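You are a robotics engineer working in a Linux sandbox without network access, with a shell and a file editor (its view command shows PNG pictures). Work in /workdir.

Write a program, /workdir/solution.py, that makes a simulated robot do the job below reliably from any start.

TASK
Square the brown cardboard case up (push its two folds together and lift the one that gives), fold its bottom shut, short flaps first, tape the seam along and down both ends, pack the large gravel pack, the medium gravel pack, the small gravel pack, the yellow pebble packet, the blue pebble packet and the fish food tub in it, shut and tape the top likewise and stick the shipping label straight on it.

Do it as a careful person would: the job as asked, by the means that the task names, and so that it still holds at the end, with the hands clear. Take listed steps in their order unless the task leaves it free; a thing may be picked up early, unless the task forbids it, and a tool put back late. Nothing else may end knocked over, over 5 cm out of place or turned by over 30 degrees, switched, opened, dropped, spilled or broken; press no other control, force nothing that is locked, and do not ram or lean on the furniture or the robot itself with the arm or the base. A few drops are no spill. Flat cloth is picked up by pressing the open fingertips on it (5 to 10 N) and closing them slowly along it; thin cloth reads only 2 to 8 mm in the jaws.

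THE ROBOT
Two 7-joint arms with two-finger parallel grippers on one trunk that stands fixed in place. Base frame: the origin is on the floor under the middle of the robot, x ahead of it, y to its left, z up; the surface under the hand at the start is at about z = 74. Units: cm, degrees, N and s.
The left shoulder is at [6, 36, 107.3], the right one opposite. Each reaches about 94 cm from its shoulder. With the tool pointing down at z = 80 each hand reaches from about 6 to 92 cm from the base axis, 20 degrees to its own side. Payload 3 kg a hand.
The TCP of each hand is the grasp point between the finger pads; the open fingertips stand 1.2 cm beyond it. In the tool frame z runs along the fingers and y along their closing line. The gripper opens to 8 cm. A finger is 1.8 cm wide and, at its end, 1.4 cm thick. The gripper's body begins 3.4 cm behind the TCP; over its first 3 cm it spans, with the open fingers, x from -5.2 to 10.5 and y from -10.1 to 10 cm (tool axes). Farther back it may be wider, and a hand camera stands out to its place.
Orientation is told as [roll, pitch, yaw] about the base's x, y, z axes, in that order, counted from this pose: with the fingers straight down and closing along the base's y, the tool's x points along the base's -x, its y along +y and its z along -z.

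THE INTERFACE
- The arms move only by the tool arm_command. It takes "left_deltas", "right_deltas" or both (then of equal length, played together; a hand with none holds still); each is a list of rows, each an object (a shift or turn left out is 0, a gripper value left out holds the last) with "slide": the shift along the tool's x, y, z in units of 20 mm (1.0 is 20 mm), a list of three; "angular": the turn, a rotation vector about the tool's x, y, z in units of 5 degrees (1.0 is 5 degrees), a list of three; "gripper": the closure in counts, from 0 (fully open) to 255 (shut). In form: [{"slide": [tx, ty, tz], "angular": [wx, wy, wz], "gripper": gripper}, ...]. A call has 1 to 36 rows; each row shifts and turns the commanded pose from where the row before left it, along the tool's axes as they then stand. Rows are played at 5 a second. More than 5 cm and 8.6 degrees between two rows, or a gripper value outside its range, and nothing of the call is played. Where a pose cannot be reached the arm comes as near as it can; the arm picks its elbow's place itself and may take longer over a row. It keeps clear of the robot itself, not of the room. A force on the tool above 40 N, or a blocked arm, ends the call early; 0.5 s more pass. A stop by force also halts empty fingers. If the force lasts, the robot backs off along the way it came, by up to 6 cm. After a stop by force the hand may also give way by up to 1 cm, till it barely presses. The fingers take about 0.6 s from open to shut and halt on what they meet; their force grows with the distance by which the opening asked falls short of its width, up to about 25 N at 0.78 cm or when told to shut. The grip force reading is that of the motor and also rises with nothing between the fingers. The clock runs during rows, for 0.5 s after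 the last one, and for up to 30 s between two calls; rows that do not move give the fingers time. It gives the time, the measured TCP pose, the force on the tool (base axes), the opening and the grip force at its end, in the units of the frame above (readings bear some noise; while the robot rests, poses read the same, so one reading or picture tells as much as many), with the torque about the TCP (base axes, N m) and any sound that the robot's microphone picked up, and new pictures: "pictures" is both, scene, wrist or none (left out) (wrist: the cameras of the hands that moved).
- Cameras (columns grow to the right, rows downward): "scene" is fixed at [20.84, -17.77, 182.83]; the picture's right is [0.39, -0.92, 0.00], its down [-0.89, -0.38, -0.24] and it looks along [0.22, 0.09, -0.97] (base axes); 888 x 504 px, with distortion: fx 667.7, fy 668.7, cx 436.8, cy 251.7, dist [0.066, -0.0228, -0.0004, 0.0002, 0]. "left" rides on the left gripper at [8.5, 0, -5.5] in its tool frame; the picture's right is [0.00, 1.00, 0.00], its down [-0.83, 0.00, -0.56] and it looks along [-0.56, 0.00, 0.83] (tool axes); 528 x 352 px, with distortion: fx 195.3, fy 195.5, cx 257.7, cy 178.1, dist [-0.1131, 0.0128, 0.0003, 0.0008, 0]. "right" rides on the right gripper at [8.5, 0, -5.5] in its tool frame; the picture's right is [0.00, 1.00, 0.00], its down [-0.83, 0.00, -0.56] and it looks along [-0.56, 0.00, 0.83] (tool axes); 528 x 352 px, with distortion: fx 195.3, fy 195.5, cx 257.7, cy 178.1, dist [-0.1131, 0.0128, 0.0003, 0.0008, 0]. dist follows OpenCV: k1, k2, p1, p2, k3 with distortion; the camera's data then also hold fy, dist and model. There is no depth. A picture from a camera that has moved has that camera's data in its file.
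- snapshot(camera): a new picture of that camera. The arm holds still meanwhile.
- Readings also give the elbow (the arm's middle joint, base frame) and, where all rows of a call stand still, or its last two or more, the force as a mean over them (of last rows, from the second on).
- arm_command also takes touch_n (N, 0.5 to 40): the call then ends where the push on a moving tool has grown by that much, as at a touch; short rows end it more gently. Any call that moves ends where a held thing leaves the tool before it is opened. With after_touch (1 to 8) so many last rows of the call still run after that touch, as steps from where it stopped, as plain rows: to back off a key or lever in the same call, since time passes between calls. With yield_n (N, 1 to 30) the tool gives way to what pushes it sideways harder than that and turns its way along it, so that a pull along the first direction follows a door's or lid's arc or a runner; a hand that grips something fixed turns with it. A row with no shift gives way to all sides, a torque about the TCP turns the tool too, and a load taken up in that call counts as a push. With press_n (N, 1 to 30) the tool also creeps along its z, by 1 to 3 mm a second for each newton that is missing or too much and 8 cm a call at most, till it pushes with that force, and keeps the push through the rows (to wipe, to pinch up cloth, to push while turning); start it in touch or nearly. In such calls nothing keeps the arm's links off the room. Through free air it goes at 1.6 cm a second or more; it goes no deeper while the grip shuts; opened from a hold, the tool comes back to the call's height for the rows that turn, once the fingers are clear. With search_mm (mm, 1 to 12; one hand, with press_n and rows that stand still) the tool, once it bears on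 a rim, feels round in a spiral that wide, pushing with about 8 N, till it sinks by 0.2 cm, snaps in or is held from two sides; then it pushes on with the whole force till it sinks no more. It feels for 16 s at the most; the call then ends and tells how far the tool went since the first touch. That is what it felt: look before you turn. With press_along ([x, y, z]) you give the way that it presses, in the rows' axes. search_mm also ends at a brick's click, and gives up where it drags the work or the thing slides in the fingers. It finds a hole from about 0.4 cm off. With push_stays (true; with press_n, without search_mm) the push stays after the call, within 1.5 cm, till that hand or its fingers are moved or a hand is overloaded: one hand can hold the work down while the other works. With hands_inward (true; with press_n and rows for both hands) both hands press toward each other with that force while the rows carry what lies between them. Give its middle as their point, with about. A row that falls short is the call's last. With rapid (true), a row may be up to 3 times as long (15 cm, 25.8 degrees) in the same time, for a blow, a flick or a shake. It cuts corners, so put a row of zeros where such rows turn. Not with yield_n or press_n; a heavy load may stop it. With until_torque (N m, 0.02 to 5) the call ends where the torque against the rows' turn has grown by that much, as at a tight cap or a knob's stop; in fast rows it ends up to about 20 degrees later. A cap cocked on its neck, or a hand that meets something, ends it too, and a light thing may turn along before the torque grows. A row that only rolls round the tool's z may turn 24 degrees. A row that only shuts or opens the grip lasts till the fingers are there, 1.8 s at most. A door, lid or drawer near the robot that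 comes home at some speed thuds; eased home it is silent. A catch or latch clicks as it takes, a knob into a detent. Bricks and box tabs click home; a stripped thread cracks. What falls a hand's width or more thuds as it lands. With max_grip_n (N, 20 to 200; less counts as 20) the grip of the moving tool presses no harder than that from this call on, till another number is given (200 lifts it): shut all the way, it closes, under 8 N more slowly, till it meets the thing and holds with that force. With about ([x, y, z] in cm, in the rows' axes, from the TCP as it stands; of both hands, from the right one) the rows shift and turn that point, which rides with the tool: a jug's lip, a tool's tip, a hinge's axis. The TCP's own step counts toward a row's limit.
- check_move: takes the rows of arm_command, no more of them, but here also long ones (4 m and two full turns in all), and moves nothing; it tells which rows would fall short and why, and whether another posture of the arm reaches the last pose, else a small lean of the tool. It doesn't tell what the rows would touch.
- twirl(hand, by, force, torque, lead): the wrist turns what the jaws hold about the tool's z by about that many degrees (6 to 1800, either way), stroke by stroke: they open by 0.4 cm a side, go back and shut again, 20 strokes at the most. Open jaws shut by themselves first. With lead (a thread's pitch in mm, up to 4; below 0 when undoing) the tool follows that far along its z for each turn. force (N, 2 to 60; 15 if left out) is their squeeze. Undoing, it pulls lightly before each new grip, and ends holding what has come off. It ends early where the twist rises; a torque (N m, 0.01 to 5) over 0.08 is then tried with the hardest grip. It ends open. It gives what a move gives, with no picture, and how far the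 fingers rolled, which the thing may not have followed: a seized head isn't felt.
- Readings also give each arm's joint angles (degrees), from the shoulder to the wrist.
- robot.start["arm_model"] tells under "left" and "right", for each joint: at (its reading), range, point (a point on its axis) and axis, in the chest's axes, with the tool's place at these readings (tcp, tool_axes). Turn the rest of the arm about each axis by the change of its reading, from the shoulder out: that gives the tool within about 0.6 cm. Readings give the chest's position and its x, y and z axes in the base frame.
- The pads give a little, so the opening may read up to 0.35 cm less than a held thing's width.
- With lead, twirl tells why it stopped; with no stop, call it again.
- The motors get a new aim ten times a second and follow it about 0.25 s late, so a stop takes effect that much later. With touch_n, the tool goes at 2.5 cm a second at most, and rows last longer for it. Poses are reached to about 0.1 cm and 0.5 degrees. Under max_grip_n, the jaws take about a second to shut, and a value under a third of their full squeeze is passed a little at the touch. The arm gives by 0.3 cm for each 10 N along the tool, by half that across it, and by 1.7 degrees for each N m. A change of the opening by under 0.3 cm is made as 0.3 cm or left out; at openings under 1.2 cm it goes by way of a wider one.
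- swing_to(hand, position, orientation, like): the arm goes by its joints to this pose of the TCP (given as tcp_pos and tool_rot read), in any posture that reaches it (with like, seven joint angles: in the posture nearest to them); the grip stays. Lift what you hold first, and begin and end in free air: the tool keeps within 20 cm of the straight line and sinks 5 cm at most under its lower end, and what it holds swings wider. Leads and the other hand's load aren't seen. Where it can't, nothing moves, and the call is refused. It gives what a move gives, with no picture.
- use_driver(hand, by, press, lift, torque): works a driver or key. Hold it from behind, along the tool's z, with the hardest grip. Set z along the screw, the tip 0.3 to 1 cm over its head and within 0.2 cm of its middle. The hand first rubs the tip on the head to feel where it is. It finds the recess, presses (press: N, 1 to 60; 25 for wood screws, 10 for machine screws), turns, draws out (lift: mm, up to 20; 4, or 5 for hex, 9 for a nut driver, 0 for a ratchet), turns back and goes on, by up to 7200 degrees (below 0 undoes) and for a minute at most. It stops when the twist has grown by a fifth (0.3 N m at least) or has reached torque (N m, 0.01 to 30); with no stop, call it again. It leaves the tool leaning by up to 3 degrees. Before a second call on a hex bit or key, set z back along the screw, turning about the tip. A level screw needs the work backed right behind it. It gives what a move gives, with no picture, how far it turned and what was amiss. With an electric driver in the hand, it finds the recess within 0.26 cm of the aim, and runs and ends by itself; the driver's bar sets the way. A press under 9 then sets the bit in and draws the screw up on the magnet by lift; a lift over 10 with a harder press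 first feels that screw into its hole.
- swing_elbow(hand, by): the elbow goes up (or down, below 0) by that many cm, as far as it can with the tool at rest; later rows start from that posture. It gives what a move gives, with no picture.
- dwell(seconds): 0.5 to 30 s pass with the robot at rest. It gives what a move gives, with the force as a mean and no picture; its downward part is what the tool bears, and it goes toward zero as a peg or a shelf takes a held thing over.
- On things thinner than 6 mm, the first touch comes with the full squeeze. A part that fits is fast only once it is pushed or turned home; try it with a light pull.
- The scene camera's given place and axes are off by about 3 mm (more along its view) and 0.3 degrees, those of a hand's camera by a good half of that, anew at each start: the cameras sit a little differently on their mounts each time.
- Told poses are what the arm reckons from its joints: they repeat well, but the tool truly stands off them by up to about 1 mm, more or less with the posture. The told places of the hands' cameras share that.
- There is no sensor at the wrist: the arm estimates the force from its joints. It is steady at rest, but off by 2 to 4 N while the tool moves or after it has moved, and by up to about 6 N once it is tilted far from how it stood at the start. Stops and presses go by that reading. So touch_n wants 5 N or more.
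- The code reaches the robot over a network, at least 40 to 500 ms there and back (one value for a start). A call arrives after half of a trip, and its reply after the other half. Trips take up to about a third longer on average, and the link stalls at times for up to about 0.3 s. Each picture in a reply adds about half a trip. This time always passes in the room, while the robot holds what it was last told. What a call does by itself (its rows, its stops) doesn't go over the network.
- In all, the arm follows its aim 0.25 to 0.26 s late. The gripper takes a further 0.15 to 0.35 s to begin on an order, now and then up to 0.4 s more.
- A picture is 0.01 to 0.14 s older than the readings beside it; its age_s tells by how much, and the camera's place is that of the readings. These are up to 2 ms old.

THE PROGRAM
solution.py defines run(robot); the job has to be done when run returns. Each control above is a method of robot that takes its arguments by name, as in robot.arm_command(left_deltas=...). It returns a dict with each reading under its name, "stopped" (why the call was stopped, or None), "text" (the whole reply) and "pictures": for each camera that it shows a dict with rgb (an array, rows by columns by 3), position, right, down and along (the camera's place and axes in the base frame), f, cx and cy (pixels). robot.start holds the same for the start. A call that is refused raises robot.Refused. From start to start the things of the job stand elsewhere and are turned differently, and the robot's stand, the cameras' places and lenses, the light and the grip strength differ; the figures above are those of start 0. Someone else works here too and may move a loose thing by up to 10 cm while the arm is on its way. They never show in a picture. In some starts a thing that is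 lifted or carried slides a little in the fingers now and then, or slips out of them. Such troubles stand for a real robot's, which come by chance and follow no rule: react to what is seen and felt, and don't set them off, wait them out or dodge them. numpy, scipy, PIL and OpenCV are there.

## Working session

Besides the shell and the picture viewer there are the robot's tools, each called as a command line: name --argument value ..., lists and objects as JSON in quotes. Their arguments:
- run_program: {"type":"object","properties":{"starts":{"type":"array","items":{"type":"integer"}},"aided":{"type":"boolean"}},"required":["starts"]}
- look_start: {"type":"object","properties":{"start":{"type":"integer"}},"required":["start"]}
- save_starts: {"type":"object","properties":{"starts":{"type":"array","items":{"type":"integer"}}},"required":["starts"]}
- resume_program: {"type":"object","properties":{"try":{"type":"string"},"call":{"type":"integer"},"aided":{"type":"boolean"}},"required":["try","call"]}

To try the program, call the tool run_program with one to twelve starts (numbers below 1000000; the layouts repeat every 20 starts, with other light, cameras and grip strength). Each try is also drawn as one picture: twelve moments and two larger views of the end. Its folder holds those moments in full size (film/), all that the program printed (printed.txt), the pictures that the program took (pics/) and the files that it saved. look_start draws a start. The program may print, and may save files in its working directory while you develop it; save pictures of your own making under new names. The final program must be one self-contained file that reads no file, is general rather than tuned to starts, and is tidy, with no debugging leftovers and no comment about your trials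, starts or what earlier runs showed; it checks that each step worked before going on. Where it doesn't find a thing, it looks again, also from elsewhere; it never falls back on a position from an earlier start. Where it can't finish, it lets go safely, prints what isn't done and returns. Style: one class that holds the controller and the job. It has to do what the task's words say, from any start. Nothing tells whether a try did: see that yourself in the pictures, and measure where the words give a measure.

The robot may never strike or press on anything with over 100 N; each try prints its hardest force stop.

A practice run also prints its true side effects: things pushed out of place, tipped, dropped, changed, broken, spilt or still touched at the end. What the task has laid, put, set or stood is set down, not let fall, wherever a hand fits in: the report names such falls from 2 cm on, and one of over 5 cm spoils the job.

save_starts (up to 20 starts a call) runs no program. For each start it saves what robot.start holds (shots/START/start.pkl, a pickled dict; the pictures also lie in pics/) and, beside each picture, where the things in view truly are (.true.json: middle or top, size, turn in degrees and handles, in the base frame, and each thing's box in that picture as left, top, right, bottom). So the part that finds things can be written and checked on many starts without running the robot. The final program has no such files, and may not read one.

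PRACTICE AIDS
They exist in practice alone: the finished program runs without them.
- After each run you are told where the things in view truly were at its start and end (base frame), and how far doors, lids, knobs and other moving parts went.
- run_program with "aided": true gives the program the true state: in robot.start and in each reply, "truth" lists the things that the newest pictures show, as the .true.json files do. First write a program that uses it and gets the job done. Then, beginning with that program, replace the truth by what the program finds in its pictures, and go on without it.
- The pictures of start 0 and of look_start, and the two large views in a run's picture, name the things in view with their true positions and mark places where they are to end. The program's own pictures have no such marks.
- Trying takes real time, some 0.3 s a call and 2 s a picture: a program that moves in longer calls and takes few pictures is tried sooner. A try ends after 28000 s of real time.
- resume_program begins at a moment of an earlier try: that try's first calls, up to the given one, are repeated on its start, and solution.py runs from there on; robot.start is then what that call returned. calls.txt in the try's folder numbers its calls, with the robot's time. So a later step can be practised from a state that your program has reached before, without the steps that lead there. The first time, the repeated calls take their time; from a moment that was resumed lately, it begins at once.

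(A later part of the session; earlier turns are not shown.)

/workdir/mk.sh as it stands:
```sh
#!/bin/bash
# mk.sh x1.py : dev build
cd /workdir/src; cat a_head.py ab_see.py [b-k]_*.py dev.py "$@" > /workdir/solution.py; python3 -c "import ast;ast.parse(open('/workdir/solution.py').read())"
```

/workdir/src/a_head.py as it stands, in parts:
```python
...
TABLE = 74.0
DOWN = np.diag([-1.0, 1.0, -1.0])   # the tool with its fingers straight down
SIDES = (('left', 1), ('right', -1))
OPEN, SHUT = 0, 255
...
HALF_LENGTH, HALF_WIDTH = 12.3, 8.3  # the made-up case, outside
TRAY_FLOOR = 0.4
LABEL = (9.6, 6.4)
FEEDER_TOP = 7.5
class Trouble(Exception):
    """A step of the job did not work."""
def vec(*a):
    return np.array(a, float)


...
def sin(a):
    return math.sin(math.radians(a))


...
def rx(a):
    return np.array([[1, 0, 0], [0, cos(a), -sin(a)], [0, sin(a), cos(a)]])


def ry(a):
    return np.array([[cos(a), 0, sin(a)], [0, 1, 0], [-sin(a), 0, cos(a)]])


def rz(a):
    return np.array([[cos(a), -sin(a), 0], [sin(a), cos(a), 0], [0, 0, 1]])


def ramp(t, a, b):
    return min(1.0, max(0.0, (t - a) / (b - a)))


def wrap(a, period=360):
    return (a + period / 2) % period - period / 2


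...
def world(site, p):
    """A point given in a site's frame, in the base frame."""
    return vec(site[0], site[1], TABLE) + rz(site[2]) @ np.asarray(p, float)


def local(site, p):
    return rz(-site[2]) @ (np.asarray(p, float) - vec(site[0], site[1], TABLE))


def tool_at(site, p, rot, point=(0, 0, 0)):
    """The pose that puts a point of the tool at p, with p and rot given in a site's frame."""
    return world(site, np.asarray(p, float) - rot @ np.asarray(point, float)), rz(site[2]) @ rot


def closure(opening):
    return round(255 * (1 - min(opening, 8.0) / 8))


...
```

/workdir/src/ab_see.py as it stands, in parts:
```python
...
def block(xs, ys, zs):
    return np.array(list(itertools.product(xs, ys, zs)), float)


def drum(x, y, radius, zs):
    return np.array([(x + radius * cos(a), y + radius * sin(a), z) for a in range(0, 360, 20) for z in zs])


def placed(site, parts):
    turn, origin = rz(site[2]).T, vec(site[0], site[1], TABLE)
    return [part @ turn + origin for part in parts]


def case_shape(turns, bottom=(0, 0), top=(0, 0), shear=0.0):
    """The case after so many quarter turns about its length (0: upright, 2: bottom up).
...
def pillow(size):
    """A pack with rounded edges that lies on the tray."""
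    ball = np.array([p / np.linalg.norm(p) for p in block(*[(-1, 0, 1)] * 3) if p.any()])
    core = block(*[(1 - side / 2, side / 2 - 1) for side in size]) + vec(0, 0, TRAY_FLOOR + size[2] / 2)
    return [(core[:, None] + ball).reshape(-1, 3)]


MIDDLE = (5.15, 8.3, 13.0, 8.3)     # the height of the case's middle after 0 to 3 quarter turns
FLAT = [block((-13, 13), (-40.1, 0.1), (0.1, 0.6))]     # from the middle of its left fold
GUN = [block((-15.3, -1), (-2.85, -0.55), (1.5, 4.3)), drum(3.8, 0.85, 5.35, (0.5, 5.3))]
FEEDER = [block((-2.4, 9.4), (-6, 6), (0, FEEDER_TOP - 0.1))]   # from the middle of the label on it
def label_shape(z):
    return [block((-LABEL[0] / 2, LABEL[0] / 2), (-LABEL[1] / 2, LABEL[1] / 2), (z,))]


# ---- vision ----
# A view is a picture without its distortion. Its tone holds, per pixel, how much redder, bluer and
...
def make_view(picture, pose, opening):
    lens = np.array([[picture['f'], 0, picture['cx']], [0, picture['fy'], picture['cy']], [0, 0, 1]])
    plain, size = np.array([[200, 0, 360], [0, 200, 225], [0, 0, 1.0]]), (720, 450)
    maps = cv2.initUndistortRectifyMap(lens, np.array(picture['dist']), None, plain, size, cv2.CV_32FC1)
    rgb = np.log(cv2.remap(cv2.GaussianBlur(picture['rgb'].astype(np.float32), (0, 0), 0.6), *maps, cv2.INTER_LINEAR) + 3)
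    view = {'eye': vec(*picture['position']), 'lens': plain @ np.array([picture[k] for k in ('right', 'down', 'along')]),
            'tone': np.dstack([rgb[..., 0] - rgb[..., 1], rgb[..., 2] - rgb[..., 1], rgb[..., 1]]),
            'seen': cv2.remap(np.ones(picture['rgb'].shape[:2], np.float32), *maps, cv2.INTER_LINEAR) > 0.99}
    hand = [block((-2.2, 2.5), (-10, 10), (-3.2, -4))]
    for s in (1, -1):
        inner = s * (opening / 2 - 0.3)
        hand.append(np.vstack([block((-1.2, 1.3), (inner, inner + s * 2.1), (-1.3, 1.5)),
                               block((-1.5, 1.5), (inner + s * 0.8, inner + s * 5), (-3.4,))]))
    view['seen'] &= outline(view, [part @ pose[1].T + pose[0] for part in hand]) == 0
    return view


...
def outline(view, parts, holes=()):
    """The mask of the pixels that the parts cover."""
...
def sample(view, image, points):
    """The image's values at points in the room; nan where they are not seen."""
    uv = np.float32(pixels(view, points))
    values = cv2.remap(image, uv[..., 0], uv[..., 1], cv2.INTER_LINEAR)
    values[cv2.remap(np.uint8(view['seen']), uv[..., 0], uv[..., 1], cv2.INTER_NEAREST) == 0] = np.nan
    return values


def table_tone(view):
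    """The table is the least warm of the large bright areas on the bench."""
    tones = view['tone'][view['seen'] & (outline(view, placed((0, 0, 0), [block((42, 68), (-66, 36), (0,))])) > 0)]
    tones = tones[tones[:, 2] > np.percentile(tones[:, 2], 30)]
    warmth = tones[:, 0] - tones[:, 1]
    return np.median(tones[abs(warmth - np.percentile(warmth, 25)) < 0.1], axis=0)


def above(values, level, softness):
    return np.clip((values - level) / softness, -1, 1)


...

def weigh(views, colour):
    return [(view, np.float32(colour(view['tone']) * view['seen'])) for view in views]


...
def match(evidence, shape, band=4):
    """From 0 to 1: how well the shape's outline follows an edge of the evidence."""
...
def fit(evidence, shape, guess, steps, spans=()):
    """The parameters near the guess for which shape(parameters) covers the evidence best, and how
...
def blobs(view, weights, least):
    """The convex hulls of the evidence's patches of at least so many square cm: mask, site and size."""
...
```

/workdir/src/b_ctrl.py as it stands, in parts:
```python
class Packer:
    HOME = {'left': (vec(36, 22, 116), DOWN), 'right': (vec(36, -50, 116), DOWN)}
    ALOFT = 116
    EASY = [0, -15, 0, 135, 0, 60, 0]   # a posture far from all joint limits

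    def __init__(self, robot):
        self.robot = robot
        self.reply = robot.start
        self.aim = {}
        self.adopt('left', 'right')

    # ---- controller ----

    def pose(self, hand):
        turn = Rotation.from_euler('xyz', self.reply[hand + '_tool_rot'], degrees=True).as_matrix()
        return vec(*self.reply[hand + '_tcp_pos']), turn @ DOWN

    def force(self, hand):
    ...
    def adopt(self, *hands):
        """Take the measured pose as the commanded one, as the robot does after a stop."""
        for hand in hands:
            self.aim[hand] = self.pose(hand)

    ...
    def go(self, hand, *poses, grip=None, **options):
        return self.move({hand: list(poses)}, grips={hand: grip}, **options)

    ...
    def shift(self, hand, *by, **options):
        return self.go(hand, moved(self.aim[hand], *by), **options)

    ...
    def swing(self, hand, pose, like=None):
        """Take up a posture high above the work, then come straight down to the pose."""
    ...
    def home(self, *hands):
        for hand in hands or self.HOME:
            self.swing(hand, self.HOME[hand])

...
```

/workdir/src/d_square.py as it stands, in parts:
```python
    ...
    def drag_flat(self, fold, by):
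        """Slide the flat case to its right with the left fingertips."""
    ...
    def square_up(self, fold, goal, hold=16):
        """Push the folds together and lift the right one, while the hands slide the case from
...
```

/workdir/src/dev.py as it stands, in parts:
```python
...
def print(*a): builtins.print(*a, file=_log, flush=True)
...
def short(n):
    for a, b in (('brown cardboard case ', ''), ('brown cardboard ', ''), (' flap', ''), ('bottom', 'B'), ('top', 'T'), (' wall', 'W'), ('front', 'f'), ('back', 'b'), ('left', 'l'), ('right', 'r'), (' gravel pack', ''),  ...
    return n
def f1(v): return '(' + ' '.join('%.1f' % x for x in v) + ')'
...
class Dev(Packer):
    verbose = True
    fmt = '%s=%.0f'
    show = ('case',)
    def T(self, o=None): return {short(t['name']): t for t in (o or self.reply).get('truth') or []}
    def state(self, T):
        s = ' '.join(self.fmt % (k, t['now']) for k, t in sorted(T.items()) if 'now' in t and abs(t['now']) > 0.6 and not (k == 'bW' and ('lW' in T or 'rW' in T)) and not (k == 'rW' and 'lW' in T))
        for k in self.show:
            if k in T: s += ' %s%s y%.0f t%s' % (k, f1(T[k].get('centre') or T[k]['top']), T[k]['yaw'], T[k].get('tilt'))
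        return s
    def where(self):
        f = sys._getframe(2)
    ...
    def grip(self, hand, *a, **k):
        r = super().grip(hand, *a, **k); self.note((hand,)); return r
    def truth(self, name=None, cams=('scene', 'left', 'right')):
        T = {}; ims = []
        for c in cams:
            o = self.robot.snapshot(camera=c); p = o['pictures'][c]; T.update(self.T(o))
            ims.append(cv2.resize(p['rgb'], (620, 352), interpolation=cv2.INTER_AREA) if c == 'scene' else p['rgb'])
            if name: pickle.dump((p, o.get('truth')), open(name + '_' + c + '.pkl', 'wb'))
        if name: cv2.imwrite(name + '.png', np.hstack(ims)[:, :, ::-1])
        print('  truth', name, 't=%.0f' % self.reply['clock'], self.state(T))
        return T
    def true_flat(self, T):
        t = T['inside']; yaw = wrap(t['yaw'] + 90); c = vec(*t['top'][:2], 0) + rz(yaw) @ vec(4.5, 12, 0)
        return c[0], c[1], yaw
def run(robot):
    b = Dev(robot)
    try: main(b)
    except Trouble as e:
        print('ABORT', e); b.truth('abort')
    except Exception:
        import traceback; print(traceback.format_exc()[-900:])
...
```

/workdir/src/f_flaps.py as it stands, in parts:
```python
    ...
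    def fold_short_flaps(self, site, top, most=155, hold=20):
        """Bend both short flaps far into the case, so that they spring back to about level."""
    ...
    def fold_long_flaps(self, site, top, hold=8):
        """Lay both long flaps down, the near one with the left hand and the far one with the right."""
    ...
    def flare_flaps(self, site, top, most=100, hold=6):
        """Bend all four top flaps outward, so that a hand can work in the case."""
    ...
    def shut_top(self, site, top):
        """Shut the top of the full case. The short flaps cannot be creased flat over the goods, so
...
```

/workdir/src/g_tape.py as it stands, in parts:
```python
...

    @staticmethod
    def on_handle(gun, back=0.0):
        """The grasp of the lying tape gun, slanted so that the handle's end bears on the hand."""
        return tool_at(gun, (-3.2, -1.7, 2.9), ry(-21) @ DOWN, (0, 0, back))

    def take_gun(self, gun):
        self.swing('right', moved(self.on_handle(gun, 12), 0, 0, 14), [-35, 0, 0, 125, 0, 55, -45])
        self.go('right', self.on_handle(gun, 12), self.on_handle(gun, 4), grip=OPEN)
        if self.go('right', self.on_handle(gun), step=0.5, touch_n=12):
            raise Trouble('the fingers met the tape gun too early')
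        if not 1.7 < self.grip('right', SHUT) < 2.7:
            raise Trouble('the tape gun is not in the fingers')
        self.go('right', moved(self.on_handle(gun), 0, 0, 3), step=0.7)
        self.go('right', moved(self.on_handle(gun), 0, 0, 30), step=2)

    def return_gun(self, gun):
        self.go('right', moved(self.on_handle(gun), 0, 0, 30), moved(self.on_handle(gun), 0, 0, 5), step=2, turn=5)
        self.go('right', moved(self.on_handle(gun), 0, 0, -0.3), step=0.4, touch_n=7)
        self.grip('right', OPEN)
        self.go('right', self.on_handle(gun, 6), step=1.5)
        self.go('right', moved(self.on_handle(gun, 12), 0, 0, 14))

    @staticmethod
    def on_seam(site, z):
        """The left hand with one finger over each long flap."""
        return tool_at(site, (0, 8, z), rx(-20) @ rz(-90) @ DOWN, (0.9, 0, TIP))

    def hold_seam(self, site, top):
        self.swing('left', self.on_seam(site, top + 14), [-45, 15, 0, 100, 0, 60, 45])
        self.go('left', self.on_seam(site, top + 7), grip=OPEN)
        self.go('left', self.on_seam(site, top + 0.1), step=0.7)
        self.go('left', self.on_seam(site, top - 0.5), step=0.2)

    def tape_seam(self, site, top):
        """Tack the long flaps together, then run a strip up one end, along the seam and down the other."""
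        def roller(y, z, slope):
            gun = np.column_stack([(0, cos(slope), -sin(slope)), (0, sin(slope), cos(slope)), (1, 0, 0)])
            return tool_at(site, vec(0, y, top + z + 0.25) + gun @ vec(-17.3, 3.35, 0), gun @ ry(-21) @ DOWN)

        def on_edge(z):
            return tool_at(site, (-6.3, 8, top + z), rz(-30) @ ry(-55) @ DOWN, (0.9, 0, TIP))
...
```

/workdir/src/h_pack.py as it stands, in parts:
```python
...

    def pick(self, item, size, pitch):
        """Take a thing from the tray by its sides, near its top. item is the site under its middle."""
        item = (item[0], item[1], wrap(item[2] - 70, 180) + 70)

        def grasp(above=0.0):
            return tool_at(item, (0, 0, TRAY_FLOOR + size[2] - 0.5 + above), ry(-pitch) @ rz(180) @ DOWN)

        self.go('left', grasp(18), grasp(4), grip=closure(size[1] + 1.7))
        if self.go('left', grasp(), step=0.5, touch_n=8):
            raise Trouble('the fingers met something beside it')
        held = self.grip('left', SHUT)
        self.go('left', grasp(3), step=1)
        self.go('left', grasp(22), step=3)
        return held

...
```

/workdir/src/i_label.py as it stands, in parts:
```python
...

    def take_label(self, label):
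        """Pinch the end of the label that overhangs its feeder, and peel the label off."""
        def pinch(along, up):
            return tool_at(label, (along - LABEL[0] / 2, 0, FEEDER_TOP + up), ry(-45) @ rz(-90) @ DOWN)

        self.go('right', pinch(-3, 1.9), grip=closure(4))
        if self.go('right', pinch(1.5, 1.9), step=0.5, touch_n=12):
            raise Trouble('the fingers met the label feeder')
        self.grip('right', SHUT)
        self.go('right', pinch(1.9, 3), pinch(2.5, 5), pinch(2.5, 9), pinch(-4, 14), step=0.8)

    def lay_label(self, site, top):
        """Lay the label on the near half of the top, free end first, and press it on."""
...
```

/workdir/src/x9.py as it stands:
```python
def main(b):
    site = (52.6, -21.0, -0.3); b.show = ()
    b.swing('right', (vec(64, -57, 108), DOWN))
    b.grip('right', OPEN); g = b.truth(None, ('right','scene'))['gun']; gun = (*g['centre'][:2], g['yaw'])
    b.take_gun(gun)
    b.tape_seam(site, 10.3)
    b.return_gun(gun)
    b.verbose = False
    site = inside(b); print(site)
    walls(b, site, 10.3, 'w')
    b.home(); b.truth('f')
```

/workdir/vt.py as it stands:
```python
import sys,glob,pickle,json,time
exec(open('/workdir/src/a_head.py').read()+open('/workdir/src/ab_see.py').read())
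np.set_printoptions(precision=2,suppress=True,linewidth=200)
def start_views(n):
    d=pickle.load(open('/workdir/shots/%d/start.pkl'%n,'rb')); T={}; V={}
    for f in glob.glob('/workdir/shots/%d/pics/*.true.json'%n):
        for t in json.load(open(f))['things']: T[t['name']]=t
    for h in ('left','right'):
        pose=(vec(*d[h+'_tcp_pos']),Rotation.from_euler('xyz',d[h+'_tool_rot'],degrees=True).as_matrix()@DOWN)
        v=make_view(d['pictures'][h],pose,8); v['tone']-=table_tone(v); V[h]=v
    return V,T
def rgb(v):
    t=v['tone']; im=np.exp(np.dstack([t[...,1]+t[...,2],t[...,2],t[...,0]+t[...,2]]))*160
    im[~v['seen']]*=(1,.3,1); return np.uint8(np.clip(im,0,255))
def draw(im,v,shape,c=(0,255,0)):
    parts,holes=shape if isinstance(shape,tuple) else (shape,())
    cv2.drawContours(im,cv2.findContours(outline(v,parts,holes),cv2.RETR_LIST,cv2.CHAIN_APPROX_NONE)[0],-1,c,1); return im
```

View /workdir/tmp/a.png

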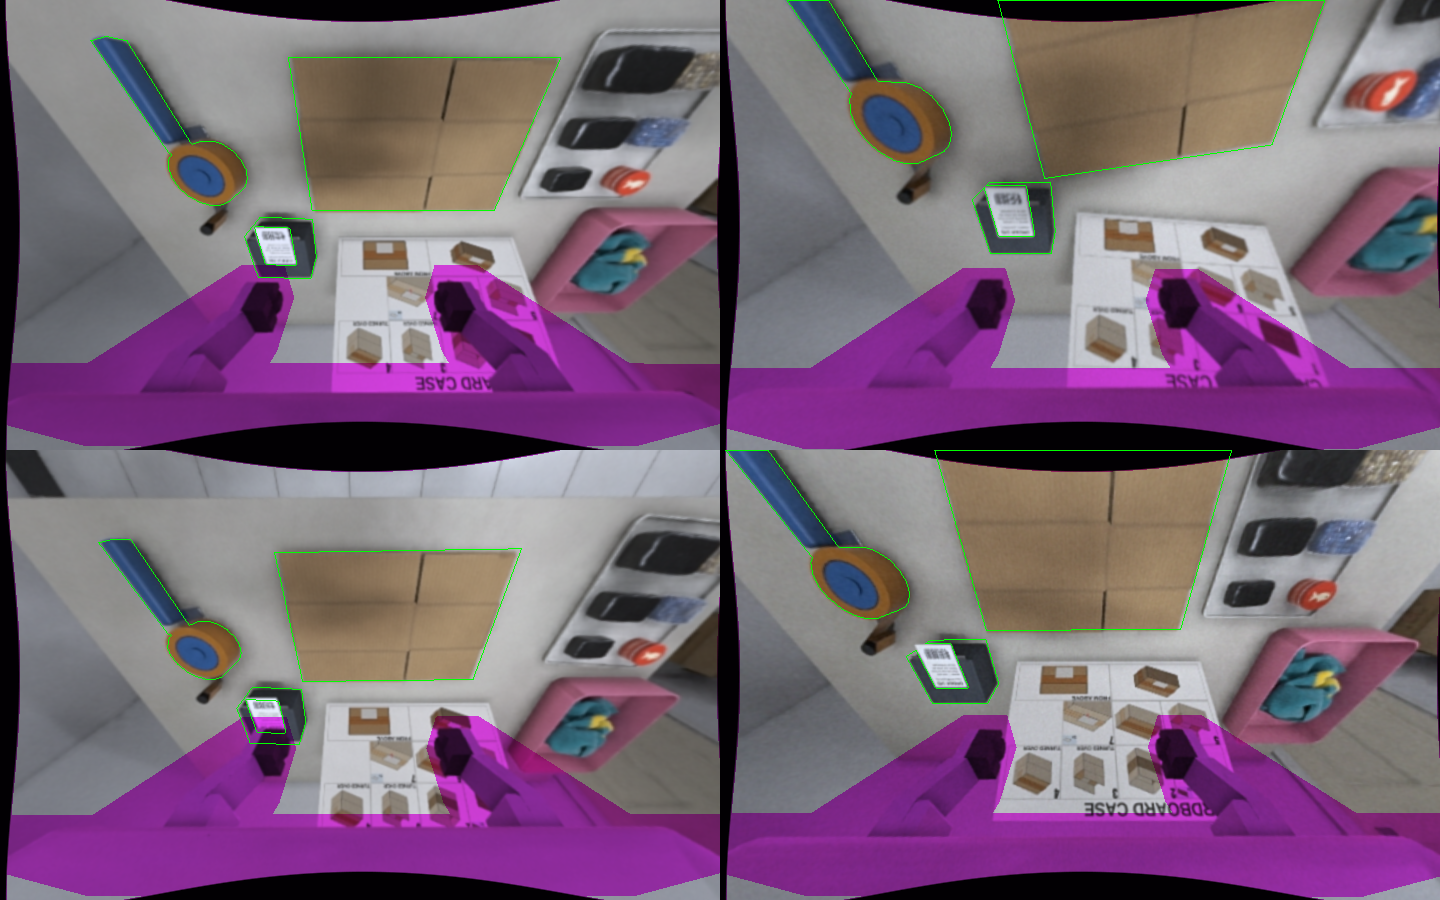

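```bash
cd /workdir && python3 - <<'E'
s=open('src/ab_see.py').read()
s=s.replace("block((-13, 13), (-40.1, 0.1), (0.1, 0.6))","block((-13, 13), (-40.35, -0.15), (0.1, 0.6))")
s=s.replace("""    hand = [block((-2.2, 2.5), (-10, 10), (-3.2, -4))]
    for s in (1, -1):
        inner = s * (opening / 2 - 0.3)
        hand.append(np.vstack([block((-1.2, 1.3), (inner, inner + s * 2.1), (-1.3, 1.5)),
                               block((-1.5, 1.5), (inner + s * 0.8, inner + s * 5), (-3.4,))]))
""","""    hand = [block((-2.2, 2.2), (-11, 11), (-3.5, -5))]
    for s in (1, -1):
        inner = s * (opening / 2 - 0.2)
        hand.append(np.vstack([block((-1.0, 1.1), (inner, inner + s * 1.8), (-1.2, 1.3)),
                               block((-1.0, 1.1), (inner + s * 0.6, inner + s * 3.2), (-3.4,))]))
""")
s=s.replace('''def weigh(views''','''def yellow(tone):
    return above(-cv2.GaussianBlur(tone[..., 1], (0, 0), 1.2), 0.06, 0.05)


def blue(tone):
    return above(cv2.GaussianBlur(tone[..., 1], (0, 0), 1.0), 0.17, 0.08)


def red(tone):
    return np.minimum(above(tone[..., 0], 0.45, 0.2), above(-tone[..., 1], -0.08, 0.05))


def weigh(views''')
s+='''# name: size, colour, the hand's pitch and roll in the case, and the place of the TCP there
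GOODS = {
    'large gravel pack': ((10.8, 5.4, 3.9), dark, 10, -28, (-0.9, -6.0, 4.9)),
    'medium gravel pack': ((9.2, 5.0, 3.3), dark, 24, 31, (0.5, 5.8, 4.8)),
    'small gravel pack': ((7.0, 4.4, 2.8), dark, 24, 0, (0.8, 0.0, 3.0)),
    'yellow pebble packet': ((7.6, 4.7, 2.6), yellow, 8, -20, (-0.8, -6.5, 7.6)),
    'blue pebble packet': ((7.6, 4.7, 2.6), blue, 10, 21, (-0.8, 6.2, 7.1)),
    'fish food tub': ((4.8, 4.8, 3.8), red, 15, 0, (0.5, 0.0, 6.3)),
}


def goods_shape(name):
    size = GOODS[name][0]
    return [drum(0, 0, size[0] / 2, (TRAY_FLOOR, TRAY_FLOOR + size[2]))] if size[0] == size[1] else pillow(size)


'''
open('src/ab_see.py','w').write(s)
s=open('src/b_ctrl.py').read()
s=s.replace("vec(36, 22, 116)","vec(34, 20, 116)").replace("vec(36, -50, 116)","vec(34, -48, 116)")
s=s.replace("        self.adopt('left', 'right')\n\n    # ---- controller","""        self.adopt('left', 'right')
        self.table = {}                     # the table's tone in each hand's camera
        self.edge = None                    # the x of the table's near edge
        self.site = self.gun = self.label = None
        self.case = {'turns': 1, 'bottom': (0, 0), 'top': (0, 0)}
        self.goods = {}                     # the sites of the goods that are still to be packed

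    # ---- controller""")
open('src/b_ctrl.py','w').write(s)
E
cat > src/c_look.py <<'E'

    # ---- looking ----

    def look(self, *hands):
        views = []
        for hand in hands:
            self.reply = self.robot.snapshot(camera=hand)
            view = make_view(self.reply['pictures'][hand], self.pose(hand), self.width(hand))
            if hand not in self.table:
                self.table[hand] = table_tone(view)
            view['tone'] -= self.table[hand]
            views.append(view)
        return views

    def hover(self, hand, x, y, height):
        """Hold an open hand where its camera has the point (x, y) well in view."""
        self.swing(hand, (vec(x - 2, y, TABLE + height), DOWN))
        if self.width(hand) < 7.5:
            self.grip(hand, OPEN)

    def survey(self):
        """Find the table's edge and the rough places of all things, from high above."""
        for ahead in (0, 12):
            for hand, (p, _) in self.HOME.items():
                self.hover(hand, p[0] + 2 + ahead, p[1], p[2] - TABLE + ahead / 2)
            views = self.look('left', 'right')
            self.edge = self.edge or table_edge(views)
            self.site, case = fit(weigh(views, card), lambda p: placed(p, FLAT), (52, 0, 0), (5, 5, 12), (4, 4, 2))
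            self.gun, gun = fit(weigh(views[1:], vivid), lambda p: placed(p, GUN), (55, -60, 10), (3, 3, 15), (7, 6, 2))
            self.label, label = fit(weigh(views[1:], dark), feeder_at, (70, -50, 0), (3, 3, 10), (6, 5))
            self.goods = self.spot_goods(views[0], list(GOODS), placed(self.site, FLAT))
            if min(case, gun, label) > 0.3 and len(self.goods) == len(GOODS):
                return
        if min(case, gun, label) <= 0.3 or not self.goods:
            raise Trouble('not all things of the job were found')

    def spot_goods(self, view, names, case):
        """The sites of those of the named goods that lie free in the view."""
        free = outline(view, case + placed(self.gun, GUN) + placed(self.label, FEEDER))
        free = view['seen'] & (cv2.dilate(free, np.ones((7, 7), np.uint8)) == 0)
        best = {}
        for colour in {GOODS[name][1] for name in names}:
            for mask, guess, sides in blobs(view, colour(view['tone']) * free, 10):
                if not (self.edge < guess[0] < self.edge + 42 and abs(guess[1] + 12) < 60 and sides[0] < 16):
                    continue
                evidence, fits = [(view, np.float32((2.0 * mask - 1) * view['seen']))], []
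                for name in GOODS:
                    if GOODS[name][1] is colour:
                        shape = goods_shape(name)
                        site = fit(evidence, lambda p: placed(p, shape), guess, (1, 1, 12))[0]
                        model = outline(view, placed(site, shape)) * view['seen']
                        fits.append(((model & mask).sum() / (model | mask).sum(), name, site))
                share, name, site = max(fits, key=lambda f: f[0])
                if name in names and share > best.get(name, (0.62,))[0]:
                    best[name] = share, site
        return {name: site for name, (_, site) in best.items()}

    def find(self, what, hands, colour, shape, guess, stand, least=0.45):
        """Fit a shape in new pictures, from elsewhere if need be. stand(site, extra) brings the cameras
        over a site. Returns the site and the views, once the thing lies where the cameras expected it."""
        extra = 0
        for _ in range(4):
            stand(guess, extra)
            views = self.look(*hands)
            evidence = weigh(views, colour)
            site, quality = fit(evidence, shape, guess, (1.5, 1.5, 4))
            if quality < least + 0.1:
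                site, quality = max((site, quality), fit(evidence, shape, guess, (3, 3, 15), (4, 4, 2)),
                                    key=lambda f: f[1])
            if quality < least:
                extra += 5
            elif np.linalg.norm(site[:2] - guess[:2]) < 4:
                return site, views
            else:
                guess = site
        raise Trouble('the %s was not seen as it should be' % what)

    def beside(self, x, y, height, extra=0):
        """Hold both cameras above the ends of something that high."""
        for hand, s in SIDES:
            self.hover(hand, x - extra / 2, y + 25 * s, min(height + 22, 44) + extra)

    def find_flat(self):
        def stand(site, extra):
            self.beside(*world(site, (0, -20, 0))[:2], 8, extra)

        self.site, _ = self.find('flat case', ('left', 'right'), card, lambda p: placed(p, FLAT), self.site, stand)

    def find_case(self, **state):
        """Find the case, which should now be in this state."""
        self.case.update(state)
        parts = case_shape(**self.case)

        def stand(site, extra):
            self.beside(site[0], site[1], max(part[:, 2].max() for part in parts), extra)

        self.site, views = self.find('case', ('left', 'right'), card, lambda p: placed(p, parts), vec(*self.site), stand)
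        return views

    def find_gun(self):
        def stand(site, extra):
            self.hover('right', site[0] - 3 - extra / 2, site[1], 28 + extra)

        self.gun, _ = self.find('tape gun', ('right',), vivid, lambda p: placed(p, GUN), self.gun, stand)

    def find_label(self):
        def stand(site, extra):
            self.hover('right', site[0] - 3 - extra / 2, site[1], 26 + extra)

        self.label, _ = self.find('label', ('right',), dark, feeder_at, self.label, stand, 0.3)
E
python3 - <<'E'
s=open('/workdir/src/ab_see.py').read()
s=s.replace('''# ---- vision ----''','''def feeder_at(site):
    return placed(site, FEEDER), placed(site, label_shape(FEEDER_TOP))


# ---- vision ----''')
s=s.replace('''def above(values''','''def table_edge(views):
    """The x at which the tone changes most, all along the bench."""
    xs = np.arange(18, 55, 0.25)
    points = np.array([[(x, y, TABLE) for x in xs] for y in range(-70, 36)])
    tone = np.vstack([sample(view, view['tone'], points) for view in views])
    tone = cv2.blur(tone, (5, 1))
    step = (tone[:, 8:] - tone[:, :-8]) * (4, 4, 1)
    strength = [np.linalg.norm(np.median(s[np.isfinite(s[:, 0])], axis=0)) if np.isfinite(s[:, 0]).sum() > 60 else 0
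                for s in step.transpose(1, 0, 2)]
    return xs[4 + int(np.argmax(strength))]


def tape_lengths(views, site, top):
    """How much of the seam is bare, and how far the tape runs down the left and the right end."""
    def taped(views, line):
        across = np.array([-5, -4, -1.4, -0.8, 0.8, 1.4, 4, 5])[:, None, None] * vec(1, 0, 0)
        points = placed(site, [line + across])[0]
        warmth = np.array([sample(view, view['tone'][..., 0] - view['tone'][..., 1], points) for view in views])
        warmth = np.ma.masked_invalid(warmth)
        return (warmth[:, 2:6].mean(axis=1) - warmth[:, [0, 1, 6, 7]].mean(axis=1)).mean(axis=0).filled(1) > 0.1

    bare = 0.5 * np.sum(~taped(views, np.array([(0, y, top) for y in np.arange(-11.5, 11.6, 0.5)])))
    depths = np.arange(1, 7, 0.25)
    legs = [taped([view], np.array([(0, s * HALF_LENGTH, top - d) for d in depths])) for view, s in zip(views, (1, -1))]
    return bare, [1 + 0.25 * leg.sum() for leg in legs]


def above(values''')
s=s.replace("    tone = cv2.blur(tone, (5, 1))\n    step = (tone[:, 8:] - tone[:, :-8]) * (4, 4, 1)\n","    step = sum(tone[:, 8 - k:len(xs) - k] - tone[:, k:len(xs) - 8 + k] for k in range(4)) * (4, 4, 1)\n")
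open('/workdir/src/ab_see.py','w').write(s)
s=open('/workdir/src/h_pack.py').read()
a=s.index('    def pick(')
s=s[:a]+'''    @staticmethod
    def on_goods(name, site, above=0.0):
        """The grasp of one of the goods: by its sides, near its top and clear of the tray's rim."""
        size, _, pitch = GOODS[name][:3]
        site = site[0], site[1], wrap(site[2] - 70, 180) + 70 if size[0] > size[1] else 45
        z = max(TRAY_FLOOR + size[2] - 0.5, 2.7 + 0.9 * sin(pitch))
        return tool_at(site, (0, 0, z + above), ry(-pitch) @ rz(180) @ DOWN)

    def find_goods(self, name):
        """Bring the open hand over one of the goods, looking again from there and, if it is gone, all round."""
        case = placed(self.site, case_shape(**self.case))
        lookouts = [(self.edge + 16, y) for y in (18, 0, -20, -45)]
        for _ in range(8):
            before = self.goods.pop(name, None)
            if before is not None:
                self.go('left', self.on_goods(name, before, 22), self.on_goods(name, before, 14), grip=OPEN, step=3)
            elif lookouts:
                self.shift('left', 0, 0, TABLE + 34 - self.aim['left'][0][2])
                self.go('left', (vec(*lookouts.pop(0), TABLE + 34), ry(-15) @ rz(180) @ DOWN), grip=OPEN)
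            found = self.spot_goods(self.look('left')[0], [name], case)
            self.goods.update(found)
            if found and before is not None and np.linalg.norm(found[name][:2] - before[:2]) < 2.5:
                return
        raise Trouble('the %s was not found' % name)

    def pick(self, name):
        site, width = self.goods[name], GOODS[name][0][1]
        self.go('left', self.on_goods(name, site, 4), grip=closure(width + 1.8), step=2)
        if self.go('left', self.on_goods(name, site), step=0.5, touch_n=10):
            raise Trouble('the fingers came down on something')
        if abs(self.grip('left', SHUT) - width + 0.1) > 0.5:
            raise Trouble('the %s is not in the fingers' % name)
        self.go('left', self.on_goods(name, site, 3), step=1)
        self.go('left', self.on_goods(name, site, 20), step=3)

    def place(self, name):
        """Set the held thing down in the case. To reach the ends the hand tilts its fingers outward."""
        size, _, pitch, roll, spot = GOODS[name]

        def inside(z):
            return tool_at(self.site, (spot[0], spot[1], z), rx(roll) @ ry(-pitch) @ rz(180) @ DOWN)

        self.go('left', inside(25), step=3, turn=6)
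        self.go('left', inside(spot[2] + 4), step=2.5)
        self.go('left', inside(spot[2]), step=0.4, touch_n=12)
        self.grip('left', closure(size[1] + 0.9))
        p, rot = self.aim['left']
        self.go('left', (p - 2.5 * rot[:, 2], rot), step=0.8)
        self.go('left', inside(25), step=3)
'''
open('/workdir/src/h_pack.py','w').write(s)
E
cat > src/j_job.py <<'E'

    # ---- the job ----

    def tray_edge(self):
        """How far to the right the tray may reach."""
        return min(placed(site, goods_shape(name))[0][:, 1].min() for name, site in self.goods.items()) - 2.2

    def bench_place(self):
        """Where both hands reach all of the case, clear of the tray and the label feeder."""
        x = np.clip(self.edge + 19, 46, 52.8)
        return x, min(-21, self.tray_edge() - 25, self.label[1] + 24 if self.label[0] < x + 22 else 0), 0

    def do_square(self):
        self.survey()
        self.bench = self.bench_place()
        self.find_flat()
        gap = self.tray_edge() - max(world(self.site, (x, 0, 0))[1] for x in (-6, 6))
        if gap < 2.5:
            self.drag_flat(self.site, 3.5 - gap)
            self.find_flat()
        goal = np.clip(self.edge + 19.5, 43, 55), min(self.site[1] - 10, -14), 0
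        self.square_up(self.site, goal)
        self.site = goal[0], goal[1] - 12, 0
        self.find_case(turns=1)

    def turn_to(self, turns):
        while self.case['turns'] != turns:
            now = self.case['turns']
            spot, slant, tilt = {1: ((0, 4), 55, 30 + 15 * ramp(self.site[0], 43, 50)),
                                 2: ((-4, 1), 55, 45), 3: ((-3.5, 5.2), 48, 45)}[now]
            self.roll(self.site, MIDDLE[now], self.bench, MIDDLE[(now + 1) % 4], spot, slant, tilt)
            self.site = self.bench
            self.find_case(turns=(now + 1) % 4)

    def do_bottom(self):
        self.turn_to(2)
        self.fold_short_flaps(self.site, 18.15)
        self.fold_long_flaps(self.site, 18.15)
        self.shift('left', -3, 25, 6)
        self.find_case(bottom=(90, 53))
        self.hold_seam(self.site, 18.15)
        self.do_tape(18.15, bottom=(90, 90))

    def do_tape(self, top, **state):
        self.find_gun()
        self.take_gun(self.gun)
        self.tape_seam(self.site, top)
        self.return_gun(self.gun)
        views = self.find_case(**state)
        print('tape', tape_lengths(views, self.site, top))

    def do_pack(self):
        self.turn_to(0)
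        self.flare_flaps(self.site, 10.3)
        self.shift('left', -3, 25, 6)
        self.find_case(top=(-57, -57))
        self.home('right')
        self.swing('left', (vec(self.edge + 18, self.site[1] + 38, 105), rz(180) @ DOWN), [-10, 10, 0, 120, 0, 60, -150])
        for name in GOODS:
            self.find_goods(name)
            self.pick(name)
            self.place(name)
        self.find_case()

    def do_top(self):
        self.shut_top(self.site, 10.3)
        self.do_tape(10.3, top=(90, 90))

    def do_label(self):
        self.home('left')
        self.find_label()
        self.swing('right', self.at_label(self.label, -4, 15), [-34, 26, 35, 123, 40, -13, 38])
        self.take_label(self.label)
        self.lay_label(self.site, 10.3)
        self.find_case()
        self.home()
E
python3 - <<'E'
s=open('/workdir/src/i_label.py').read()
s=s.replace('''    def take_label(self, label):
        """Pinch the end of the label that overhangs its feeder, and peel the label off."""
        def pinch(along, up):
            return tool_at(label, (along - LABEL[0] / 2, 0, FEEDER_TOP + up), ry(-45) @ rz(-90) @ DOWN)
''','''    @staticmethod
    def at_label(label, along, up):
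        """The slanted hand, placed from the free end of the label on its feeder."""
        return tool_at(label, (along - LABEL[0] / 2, 0, FEEDER_TOP + up), ry(-45) @ rz(-90) @ DOWN)

    def take_label(self, label):
        """Pinch the end of the label that overhangs its feeder, and peel the label off."""
        def pinch(along, up):
            return self.at_label(label, along, up)
''')
open('/workdir/src/i_label.py','w').write(s)
s=open('/workdir/src/dev.py').read()
s=s.replace("    def truth(self, name=None","""    nlook = 0
    def look(self, *hands):
        views = []; self.seenT = {}
        for hand in hands:
            v = super().look(hand)[0]; views.append(v); self.seenT.update(self.T()); self.nlook += 1
            f = sys._getframe(1); f = f.f_back if f.f_code.co_name == 'find' else f
            pickle.dump(dict(pic=self.reply['pictures'][hand], pose=self.pose(hand), width=self.width(hand), table=self.table[hand], truth=self.T(), hand=hand, site=self.site, case=dict(self.case), gun=self.gun, label=self.label, edge=self.edge), open('v%02d_%s_%s.pkl' % (self.nlook, f.f_code.co_name, hand), 'wb'))
        return views
    def true_site(self, what):
        T = self.seenT
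        try:
            if what == 'flat case': return self.true_flat(T)
            if what == 'tape gun': return (*T['gun']['centre'][:2], T['gun']['yaw'])
            if what == 'label': return (*T['label']['centre'][:2], T['label']['yaw'] + 90)
            if what == 'case':
                l, r = vec(*T['lW']['centre']), vec(*T['rW']['centre']); d = l - r
                return (*((l + r) / 2)[:2], math.degrees(math.atan2(-d[0], d[1])))
            t = T[short(what)]; return (*t['centre'][:2], t['yaw'])
        except KeyError: return (np.nan,) * 3
    def err(self, what, site):
        e = vec(*site) - self.true_site(what); e[2] = wrap(e[2], 180); return f1(e)
    def find(self, what, hands, colour, shape, *a):
        site, views = super().find(what, hands, colour, shape, *a)
        print('t%.0f %s%s err%s q%.2f' % (self.reply['clock'], what, f1(site), self.err(what, site), match(weigh(views, colour), shape(site))), self.state(self.seenT) if what == 'case' else '')
        return site, views
    def survey(self):
        super().survey(); l = self.true_site('label')
        print('survey edge %.1f (%.1f)' % (self.edge, l[0] - 37.7), 'flat', self.err('flat case', self.site), 'gun', self.err('tape gun', self.gun), 'label', self.err('label', self.label), *[self.err(n, s) for n, s in self.goods.items()], 'bench', f1(self.bench_place()))
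    def find_goods(self, name):
        super().find_goods(name); self.said = '%s err%s' % (short(name), self.err(name, self.goods[name]))
    def place(self, name):
        super().place(name); t = self.T().get(short(name))
        print(self.said, t and 'in%s t%s' % (f1(local(self.site, t['centre'])), t['tilt']))
    def truth(self, name=None""")
s=s.replace("    verbose = True\n","    verbose = False\n").replace("show = ('case',)","show = ()")
s=s.replace("        print('ABORT', e); b.truth('abort')","        import traceback; print('ABORT', e, [f.name + ':%d' % f.lineno for f in traceback.extract_tb(e.__traceback__)[2:-2]]); b.truth('abort')")
open('/workdir/src/dev.py','w').write(s)
E
cat > src/xall.py <<'E'
def main(b):
    b.do_square(); b.do_bottom(); b.do_pack(); b.do_top(); b.do_label(); print('label', b.seenT.get('label'))
E
./mk.sh xall.py
cat > tmp/t2.py <<'E'
exec(open('/workdir/vt.py').read())
exec(open('/workdir/src/b_ctrl.py').read()+open('/workdir/src/c_look.py').read())
for n in range(20):
    V,T=start_views(n); l=T['shipping label']['centre']; b=Packer.__new__(Packer); b.edge=l[0]-37.7; b.gun=(l[0]-17,l[1]-12,0); b.label=(l[0],l[1],0)
    t=T['brown cardboard case inside']; yaw=wrap(t['yaw']+90); c=vec(*t['top'][:2],0)+rz(yaw)@vec(4.5,12,0)
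    g=b.spot_goods(V['left'],list(GOODS),placed((c[0],c[1],yaw),FLAT))
    print(n,'%.1f %.1f'%(table_edge(list(V.values())),b.edge),*[k[:2]+(str(np.round([*(s[:2]-T[k]['centre'][:2]),wrap(s[2]-T[k]['yaw'],180)],1)) if k in T else '?') for k,s in sorted(g.items())])
E
python3 tmp/t2.py
```

```text
0 35.5 28.8 bl[-0.1 -0.1  2.3] fi[  0.4  -0.1 -32.8] la[-0.  -0.3  1.9] me[-0.2 -0.1  1.4] sm[-0.2 -0.5  1.9] ye[-0.1 -0.   0.9]
1 50.2 25.9 bl[-0.3 -0.1 -3.7] fi[ -0.4   0.  -81.1] la[ 0.1 -0.2 -1.8] me[ 0.2 -0.   0.9] sm[ 0.  -0.2 -1.7] ye[ 0.1 -0.2 -0.2]
2 47.0 33.8 bl[ 0.1 -0.   2.2] fi[  0.1   0.1 -77.6] la[-0.   0.3  0.9] me[ 0.2  0.4 -2.8] sm[0.1 0.2 0.2] ye[0.3 0.1 4.1]
3 29.0 29.2 bl[ 0.1 -0.2  1.5] fi[  0.5  -0.2 -41.1] la[-0.1 -0.2 -0.1] me[-0.  -0.1  1. ] sm[ 0.  -0.1  3.7] ye[ 0.1 -0.2  4.7]
4 39.8 34.3 bl[0.2 0.1 2.5] fi[  0.6   0.2 -86.2] la[0.2 0.1 0.3] me[ 0.3 -0.   2. ] sm[ 0.  -0.1  5.7] ye[0.3 0.2 1.1]
5 39.0 38.8 bl[0.4 0.1 2.5] fi[ 0.7  0.1 70.3] la[ 0.3 -0.2  1.7] me[ 0.1 -0.2  1.1] sm[ 0.1 -0.3  0.3] ye[ 0.2 -0.  -2.6]
6 50.2 43.8 bl[-0.  -0.1 -3.3] fi[ 0.   0.1 50. ] la[-0.4 -0.3 -1.1] me[-0.1 -0.1  0.1] sm[-0.2  0.   2. ] ye[-0.1 -0.2 -2.3]
7 48.0 31.8 bl[ 0.2 -0.1  1.7] fi[ 0.3 -0.1  0. ] me[ 0.  -0.4 -0. ] sm[ 0.2 -0.2  2. ]
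8 44.5 43.8 bl[0.1 0.1 2.9] fi[ 0.3 -0.  67.3] la[0.  0.2 0.7] me[-0.   0.2  1.8] sm[-0.3  0.   1. ] ye[0.1 0.2 0.8]
9 50.2 43.8 bl[ 0.1 -0.   2.8] fi[  0.4   0.1 -85.6] la[0.3 0.  2.1] me[ 0.1 -0.1 -0.9] sm[-0.   0.  -2.3] ye[ 0.2  0.  -2.4]
10 35.5 28.8 bl[-0.2  0.  -0.2] fi[ 0.2  0.1 14.9] me[ 0.2  0.3 -0.7] sm[0.2 0.2 1.1]
11 43.2 28.8 bl[-0.1  0.1  1.9] fi[ -0.    0.1 -37.3] me[-0.1 -0.3  3.8] sm[-0.2  0.1  2.3]
12 53.5 25.7 fi[-0.   0.1  4.5] me[-0.3  0.1 -0.5] sm[-0.1  0.1 -3.9]
13 41.8 36.8 bl[ 0.1 -0.1  4.1] fi[  0.3  -0.2 -77.7] la[-0.2  0.3  1.9] me[0.1 0.1 3.1] sm[0.1 0.2 0.4] ye[-0.4  0.   1.1]
14 36.8 27.1 bl[0.1 0.1 0.9] fi[  0.    0.1 -38.1] me[ 0.2 -0.   1.9] sm[ 0.3 -0.2  4.1] ye[ 37.8  11.8 -30.6]
15 52.0 23.8
16 47.8 33.8 bl[ 0. -0.  2.] fi[  0.3  -0.1 -48.6] la[-0.3 -0.2 -1.4] me[ 0.1 -0.1 -1.6] sm[ 0.1 -0.   2. ]
17 47.8 23.8 fi[-0.3 -0.2 28.9] sm[-0.  -0.2 -1.2]
18 38.2 23.8 bl[-0.1  0.2  1.4] fi[ -0.    0.  -82.2] la[-0.1  0.3  6.4] me[-0.2  0.1 -1.1] sm[-0.2  0.1  1.2]
19 48.0 23.8 fi[ -0.    0.  -44.2] sm[-0.2 -0.1  0.7]
```

run_program --starts '[15,5]' --aided true

```text
start 15: the program ran to its end; ended at 10 s after 7 calls; force stops 0; side effects: none; picture: runs/070_start15/film.png
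truly, at the start (base frame, cm): brown cardboard case middle [38.9, -24.4, 74.1], turned -92.0 degrees; large gravel pack middle [32.7, 2.0, 76.3], turned -92.0 degrees; brown cardboard case inside top [34.5, -24.3, 82.3], turned -92.0 degrees; medium gravel pack middle [41.0, 2.0, 76.0], turned -89.0 degrees; small gravel pack middle [49.3, 2.0, 75.8], turned -86.0 degrees; yellow pebble packet middle [32.7, 12.7, 75.7], turned -88.0 degrees; blue pebble packet middle [41.0, 12.7, 75.7], turned -93.0 degrees; fish food tub middle [49.3, 12.7, 76.3], turned -90.0 degrees; shipping label middle [61.5, -55.0, 81.5], turned -90.0 degrees; brown cardboard case back wall middle [38.4, -40.4, 75.0], turned to 178.0 degrees (shut 90.0, open 0.0); brown cardboard case left wall middle [39.1, -20.4, 74.8], turned to 2.0 degrees (shut 90.0, open 0.0); brown cardboard case front top flap middle [48.0, -24.7, 74.1], turned to 0.0 degrees (shut 90.0, open 0.0); brown cardboard case back top flap middle [47.4, -40.7, 75.0], turned to 0.0 degrees (shut 90.0, open 0.0); brown cardboard case left top flap middle [47.7, -20.7, 74.8], turned to 0.0 degrees (shut 90.0, open 0.0); teal t-shirt middle [71.1, 22.9, 77.4], its own corners (two of the hem, then the upper outer ends) [[72.3, 19.7, 75.2], [73.0, 22.3, 74.5], [79.8, 28.8, 74.5], [61.2, 20.2, 74.6]], the middle of its top edge [69.5, 27.3, 74.6], 21% lying open; brown cardboard case front bottom flap middle [29.9, -24.1, 74.1], turned to 0.0 degrees (shut 90.0, open 0.0)
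truly, at the end (base frame, cm): brown cardboard case middle [38.9, -24.4, 74.1], turned -92.0 degrees; large gravel pack middle [32.7, 2.0, 76.3], turned -92.0 degrees; brown cardboard case inside top [34.5, -24.3, 82.3], turned -92.0 degrees; medium gravel pack middle [41.0, 2.0, 76.0], turned -89.0 degrees; small gravel pack middle [49.3, 2.0, 75.8], turned -86.0 degrees; yellow pebble packet middle [32.7, 12.7, 75.7], turned -88.0 degrees; blue pebble packet middle [41.0, 12.7, 75.7], turned -93.0 degrees; fish food tub middle [49.3, 12.7, 76.3], turned -90.0 degrees; shipping label middle [61.5, -55.0, 81.5], turned -90.0 degrees; brown cardboard case back wall middle [38.4, -40.4, 75.0], turned to 178.0 degrees (shut 90.0, open 0.0); brown cardboard case back bottom flap middle [29.3, -40.1, 75.0], turned to 0.0 degrees (shut 90.0, open 0.0); brown cardboard case back top flap middle [47.4, -40.7, 75.0], turned to 0.0 degrees (shut 90.0, open 0.0); order tray middle [41.0, 6.5, 74.6], turned -90.0 degrees
truly, parts that move: brown cardboard case back wall turns from 90 (shut) to 0 (open) degrees: 178 at the start, 178 to 178 on the way, 178 at the end; brown cardboard case left wall turns from 90 (shut) to 0 (open) degrees: 2 at the start, 2 to 2 on the way, 2 at the end; brown cardboard case front top flap turns from 90 (shut) to 0 (open) degrees: 0 at the start, 0 to 0 on the way, 0 at the end; brown cardboard case back top flap turns from 90 (shut) to 0 (open) degrees: 0 at the start, 0 to 0 on the way, 0 at the end; brown cardboard case left top flap turns from 90 (shut) to 0 (open) degrees: 0 at the start, 0 to 0 on the way, 0 at the end; brown cardboard case front bottom flap turns from 90 (shut) to 0 (open) degrees: 0 at the start, 0 to 0 on the way,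 0 at the end; brown cardboard case back bottom flap turns from 90 (shut) to 0 (open) degrees: 0 at the start, 0 to 0 on the way, 0 at the end

start 5: the program ran to its end; ended at 10 s after 7 calls; force stops 0; side effects: none; picture: runs/070_start5/film.png
truly, at the start (base frame, cm): brown cardboard case middle [53.4, -15.6, 74.1], turned -78.0 degrees; large gravel pack middle [45.4, 8.3, 76.3], turned -91.0 degrees; brown cardboard case inside top [49.0, -16.5, 82.3], turned -78.0 degrees; medium gravel pack middle [53.7, 8.4, 76.0], turned -88.0 degrees; small gravel pack middle [62.0, 8.5, 75.8], turned -85.0 degrees; yellow pebble packet middle [45.3, 19.0, 75.7], turned -87.0 degrees; blue pebble packet middle [53.6, 19.1, 75.7], turned -92.0 degrees; fish food tub middle [61.9, 19.2, 76.3], turned -89.0 degrees; shipping label middle [76.5, -50.0, 81.5], turned -90.0 degrees; order tray middle [53.6, 12.9, 74.6], turned -89.0 degrees; brown cardboard case back wall middle [56.5, -31.3, 75.0], turned to 178.0 degrees (shut 90.0, open 0.0); brown cardboard case back top flap middle [65.4, -29.5, 75.0], turned to 0.0 degrees (shut 90.0, open 0.0); brown cardboard case back bottom flap middle [47.7, -33.1, 75.0], turned to 0.0 degrees (shut 90.0, open 0.0); brown cardboard case front top flap middle [62.2, -13.8, 74.1], turned to 0.0 degrees (shut 90.0, open 0.0); brown cardboard case left wall middle [52.6, -11.7, 74.8], turned to 2.0 degrees (shut 90.0, open 0.0); brown cardboard case left top flap middle [61.1, -10.0, 74.8], turned to 0.0 degrees (shut 90.0, open 0.0)
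truly, at the end (base frame, cm): large gravel pack middle [45.4, 8.3, 76.3], turned -91.0 degrees; brown cardboard case inside top [49.0, -16.5, 82.3], turned -78.0 degrees; medium gravel pack middle [53.7, 8.4, 76.0], turned -88.0 degrees; small gravel pack middle [62.0, 8.5, 75.8], turned -85.0 degrees; yellow pebble packet middle [45.3, 19.0, 75.7], turned -87.0 degrees; blue pebble packet middle [53.6, 19.1, 75.7], turned -92.0 degrees; fish food tub middle [61.9, 19.2, 76.3], turned -89.0 degrees; shipping label middle [76.5, -50.0, 81.5], turned -90.0 degrees
truly, parts that move: brown cardboard case back wall turns from 90 (shut) to 0 (open) degrees: 178 at the start, 178 to 178 on the way, 178 at the end; brown cardboard case back top flap turns from 90 (shut) to 0 (open) degrees: 0 at the start, 0 to 0 on the way, 0 at the end; brown cardboard case back bottom flap turns from 90 (shut) to 0 (open) degrees: 0 at the start, 0 to 0 on the way, 0 at the end; brown cardboard case front top flap turns from 90 (shut) to 0 (open) degrees: 0 at the start, 0 to 0 on the way, 0 at the end; brown cardboard case left wall turns from 90 (shut) to 0 (open) degrees: 2 at the start, 2 to 2 on the way, 2 at the end; brown cardboard case left top flap turns from 90 (shut) to 0 (open) degrees: 0 at the start, 0 to 0 on the way, 0 at the end; brown cardboard case front bottom flap turns from 90 (shut) to 0 (open) degrees: 0 at the start, 0 to 0 on the way, 0 at the end
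```

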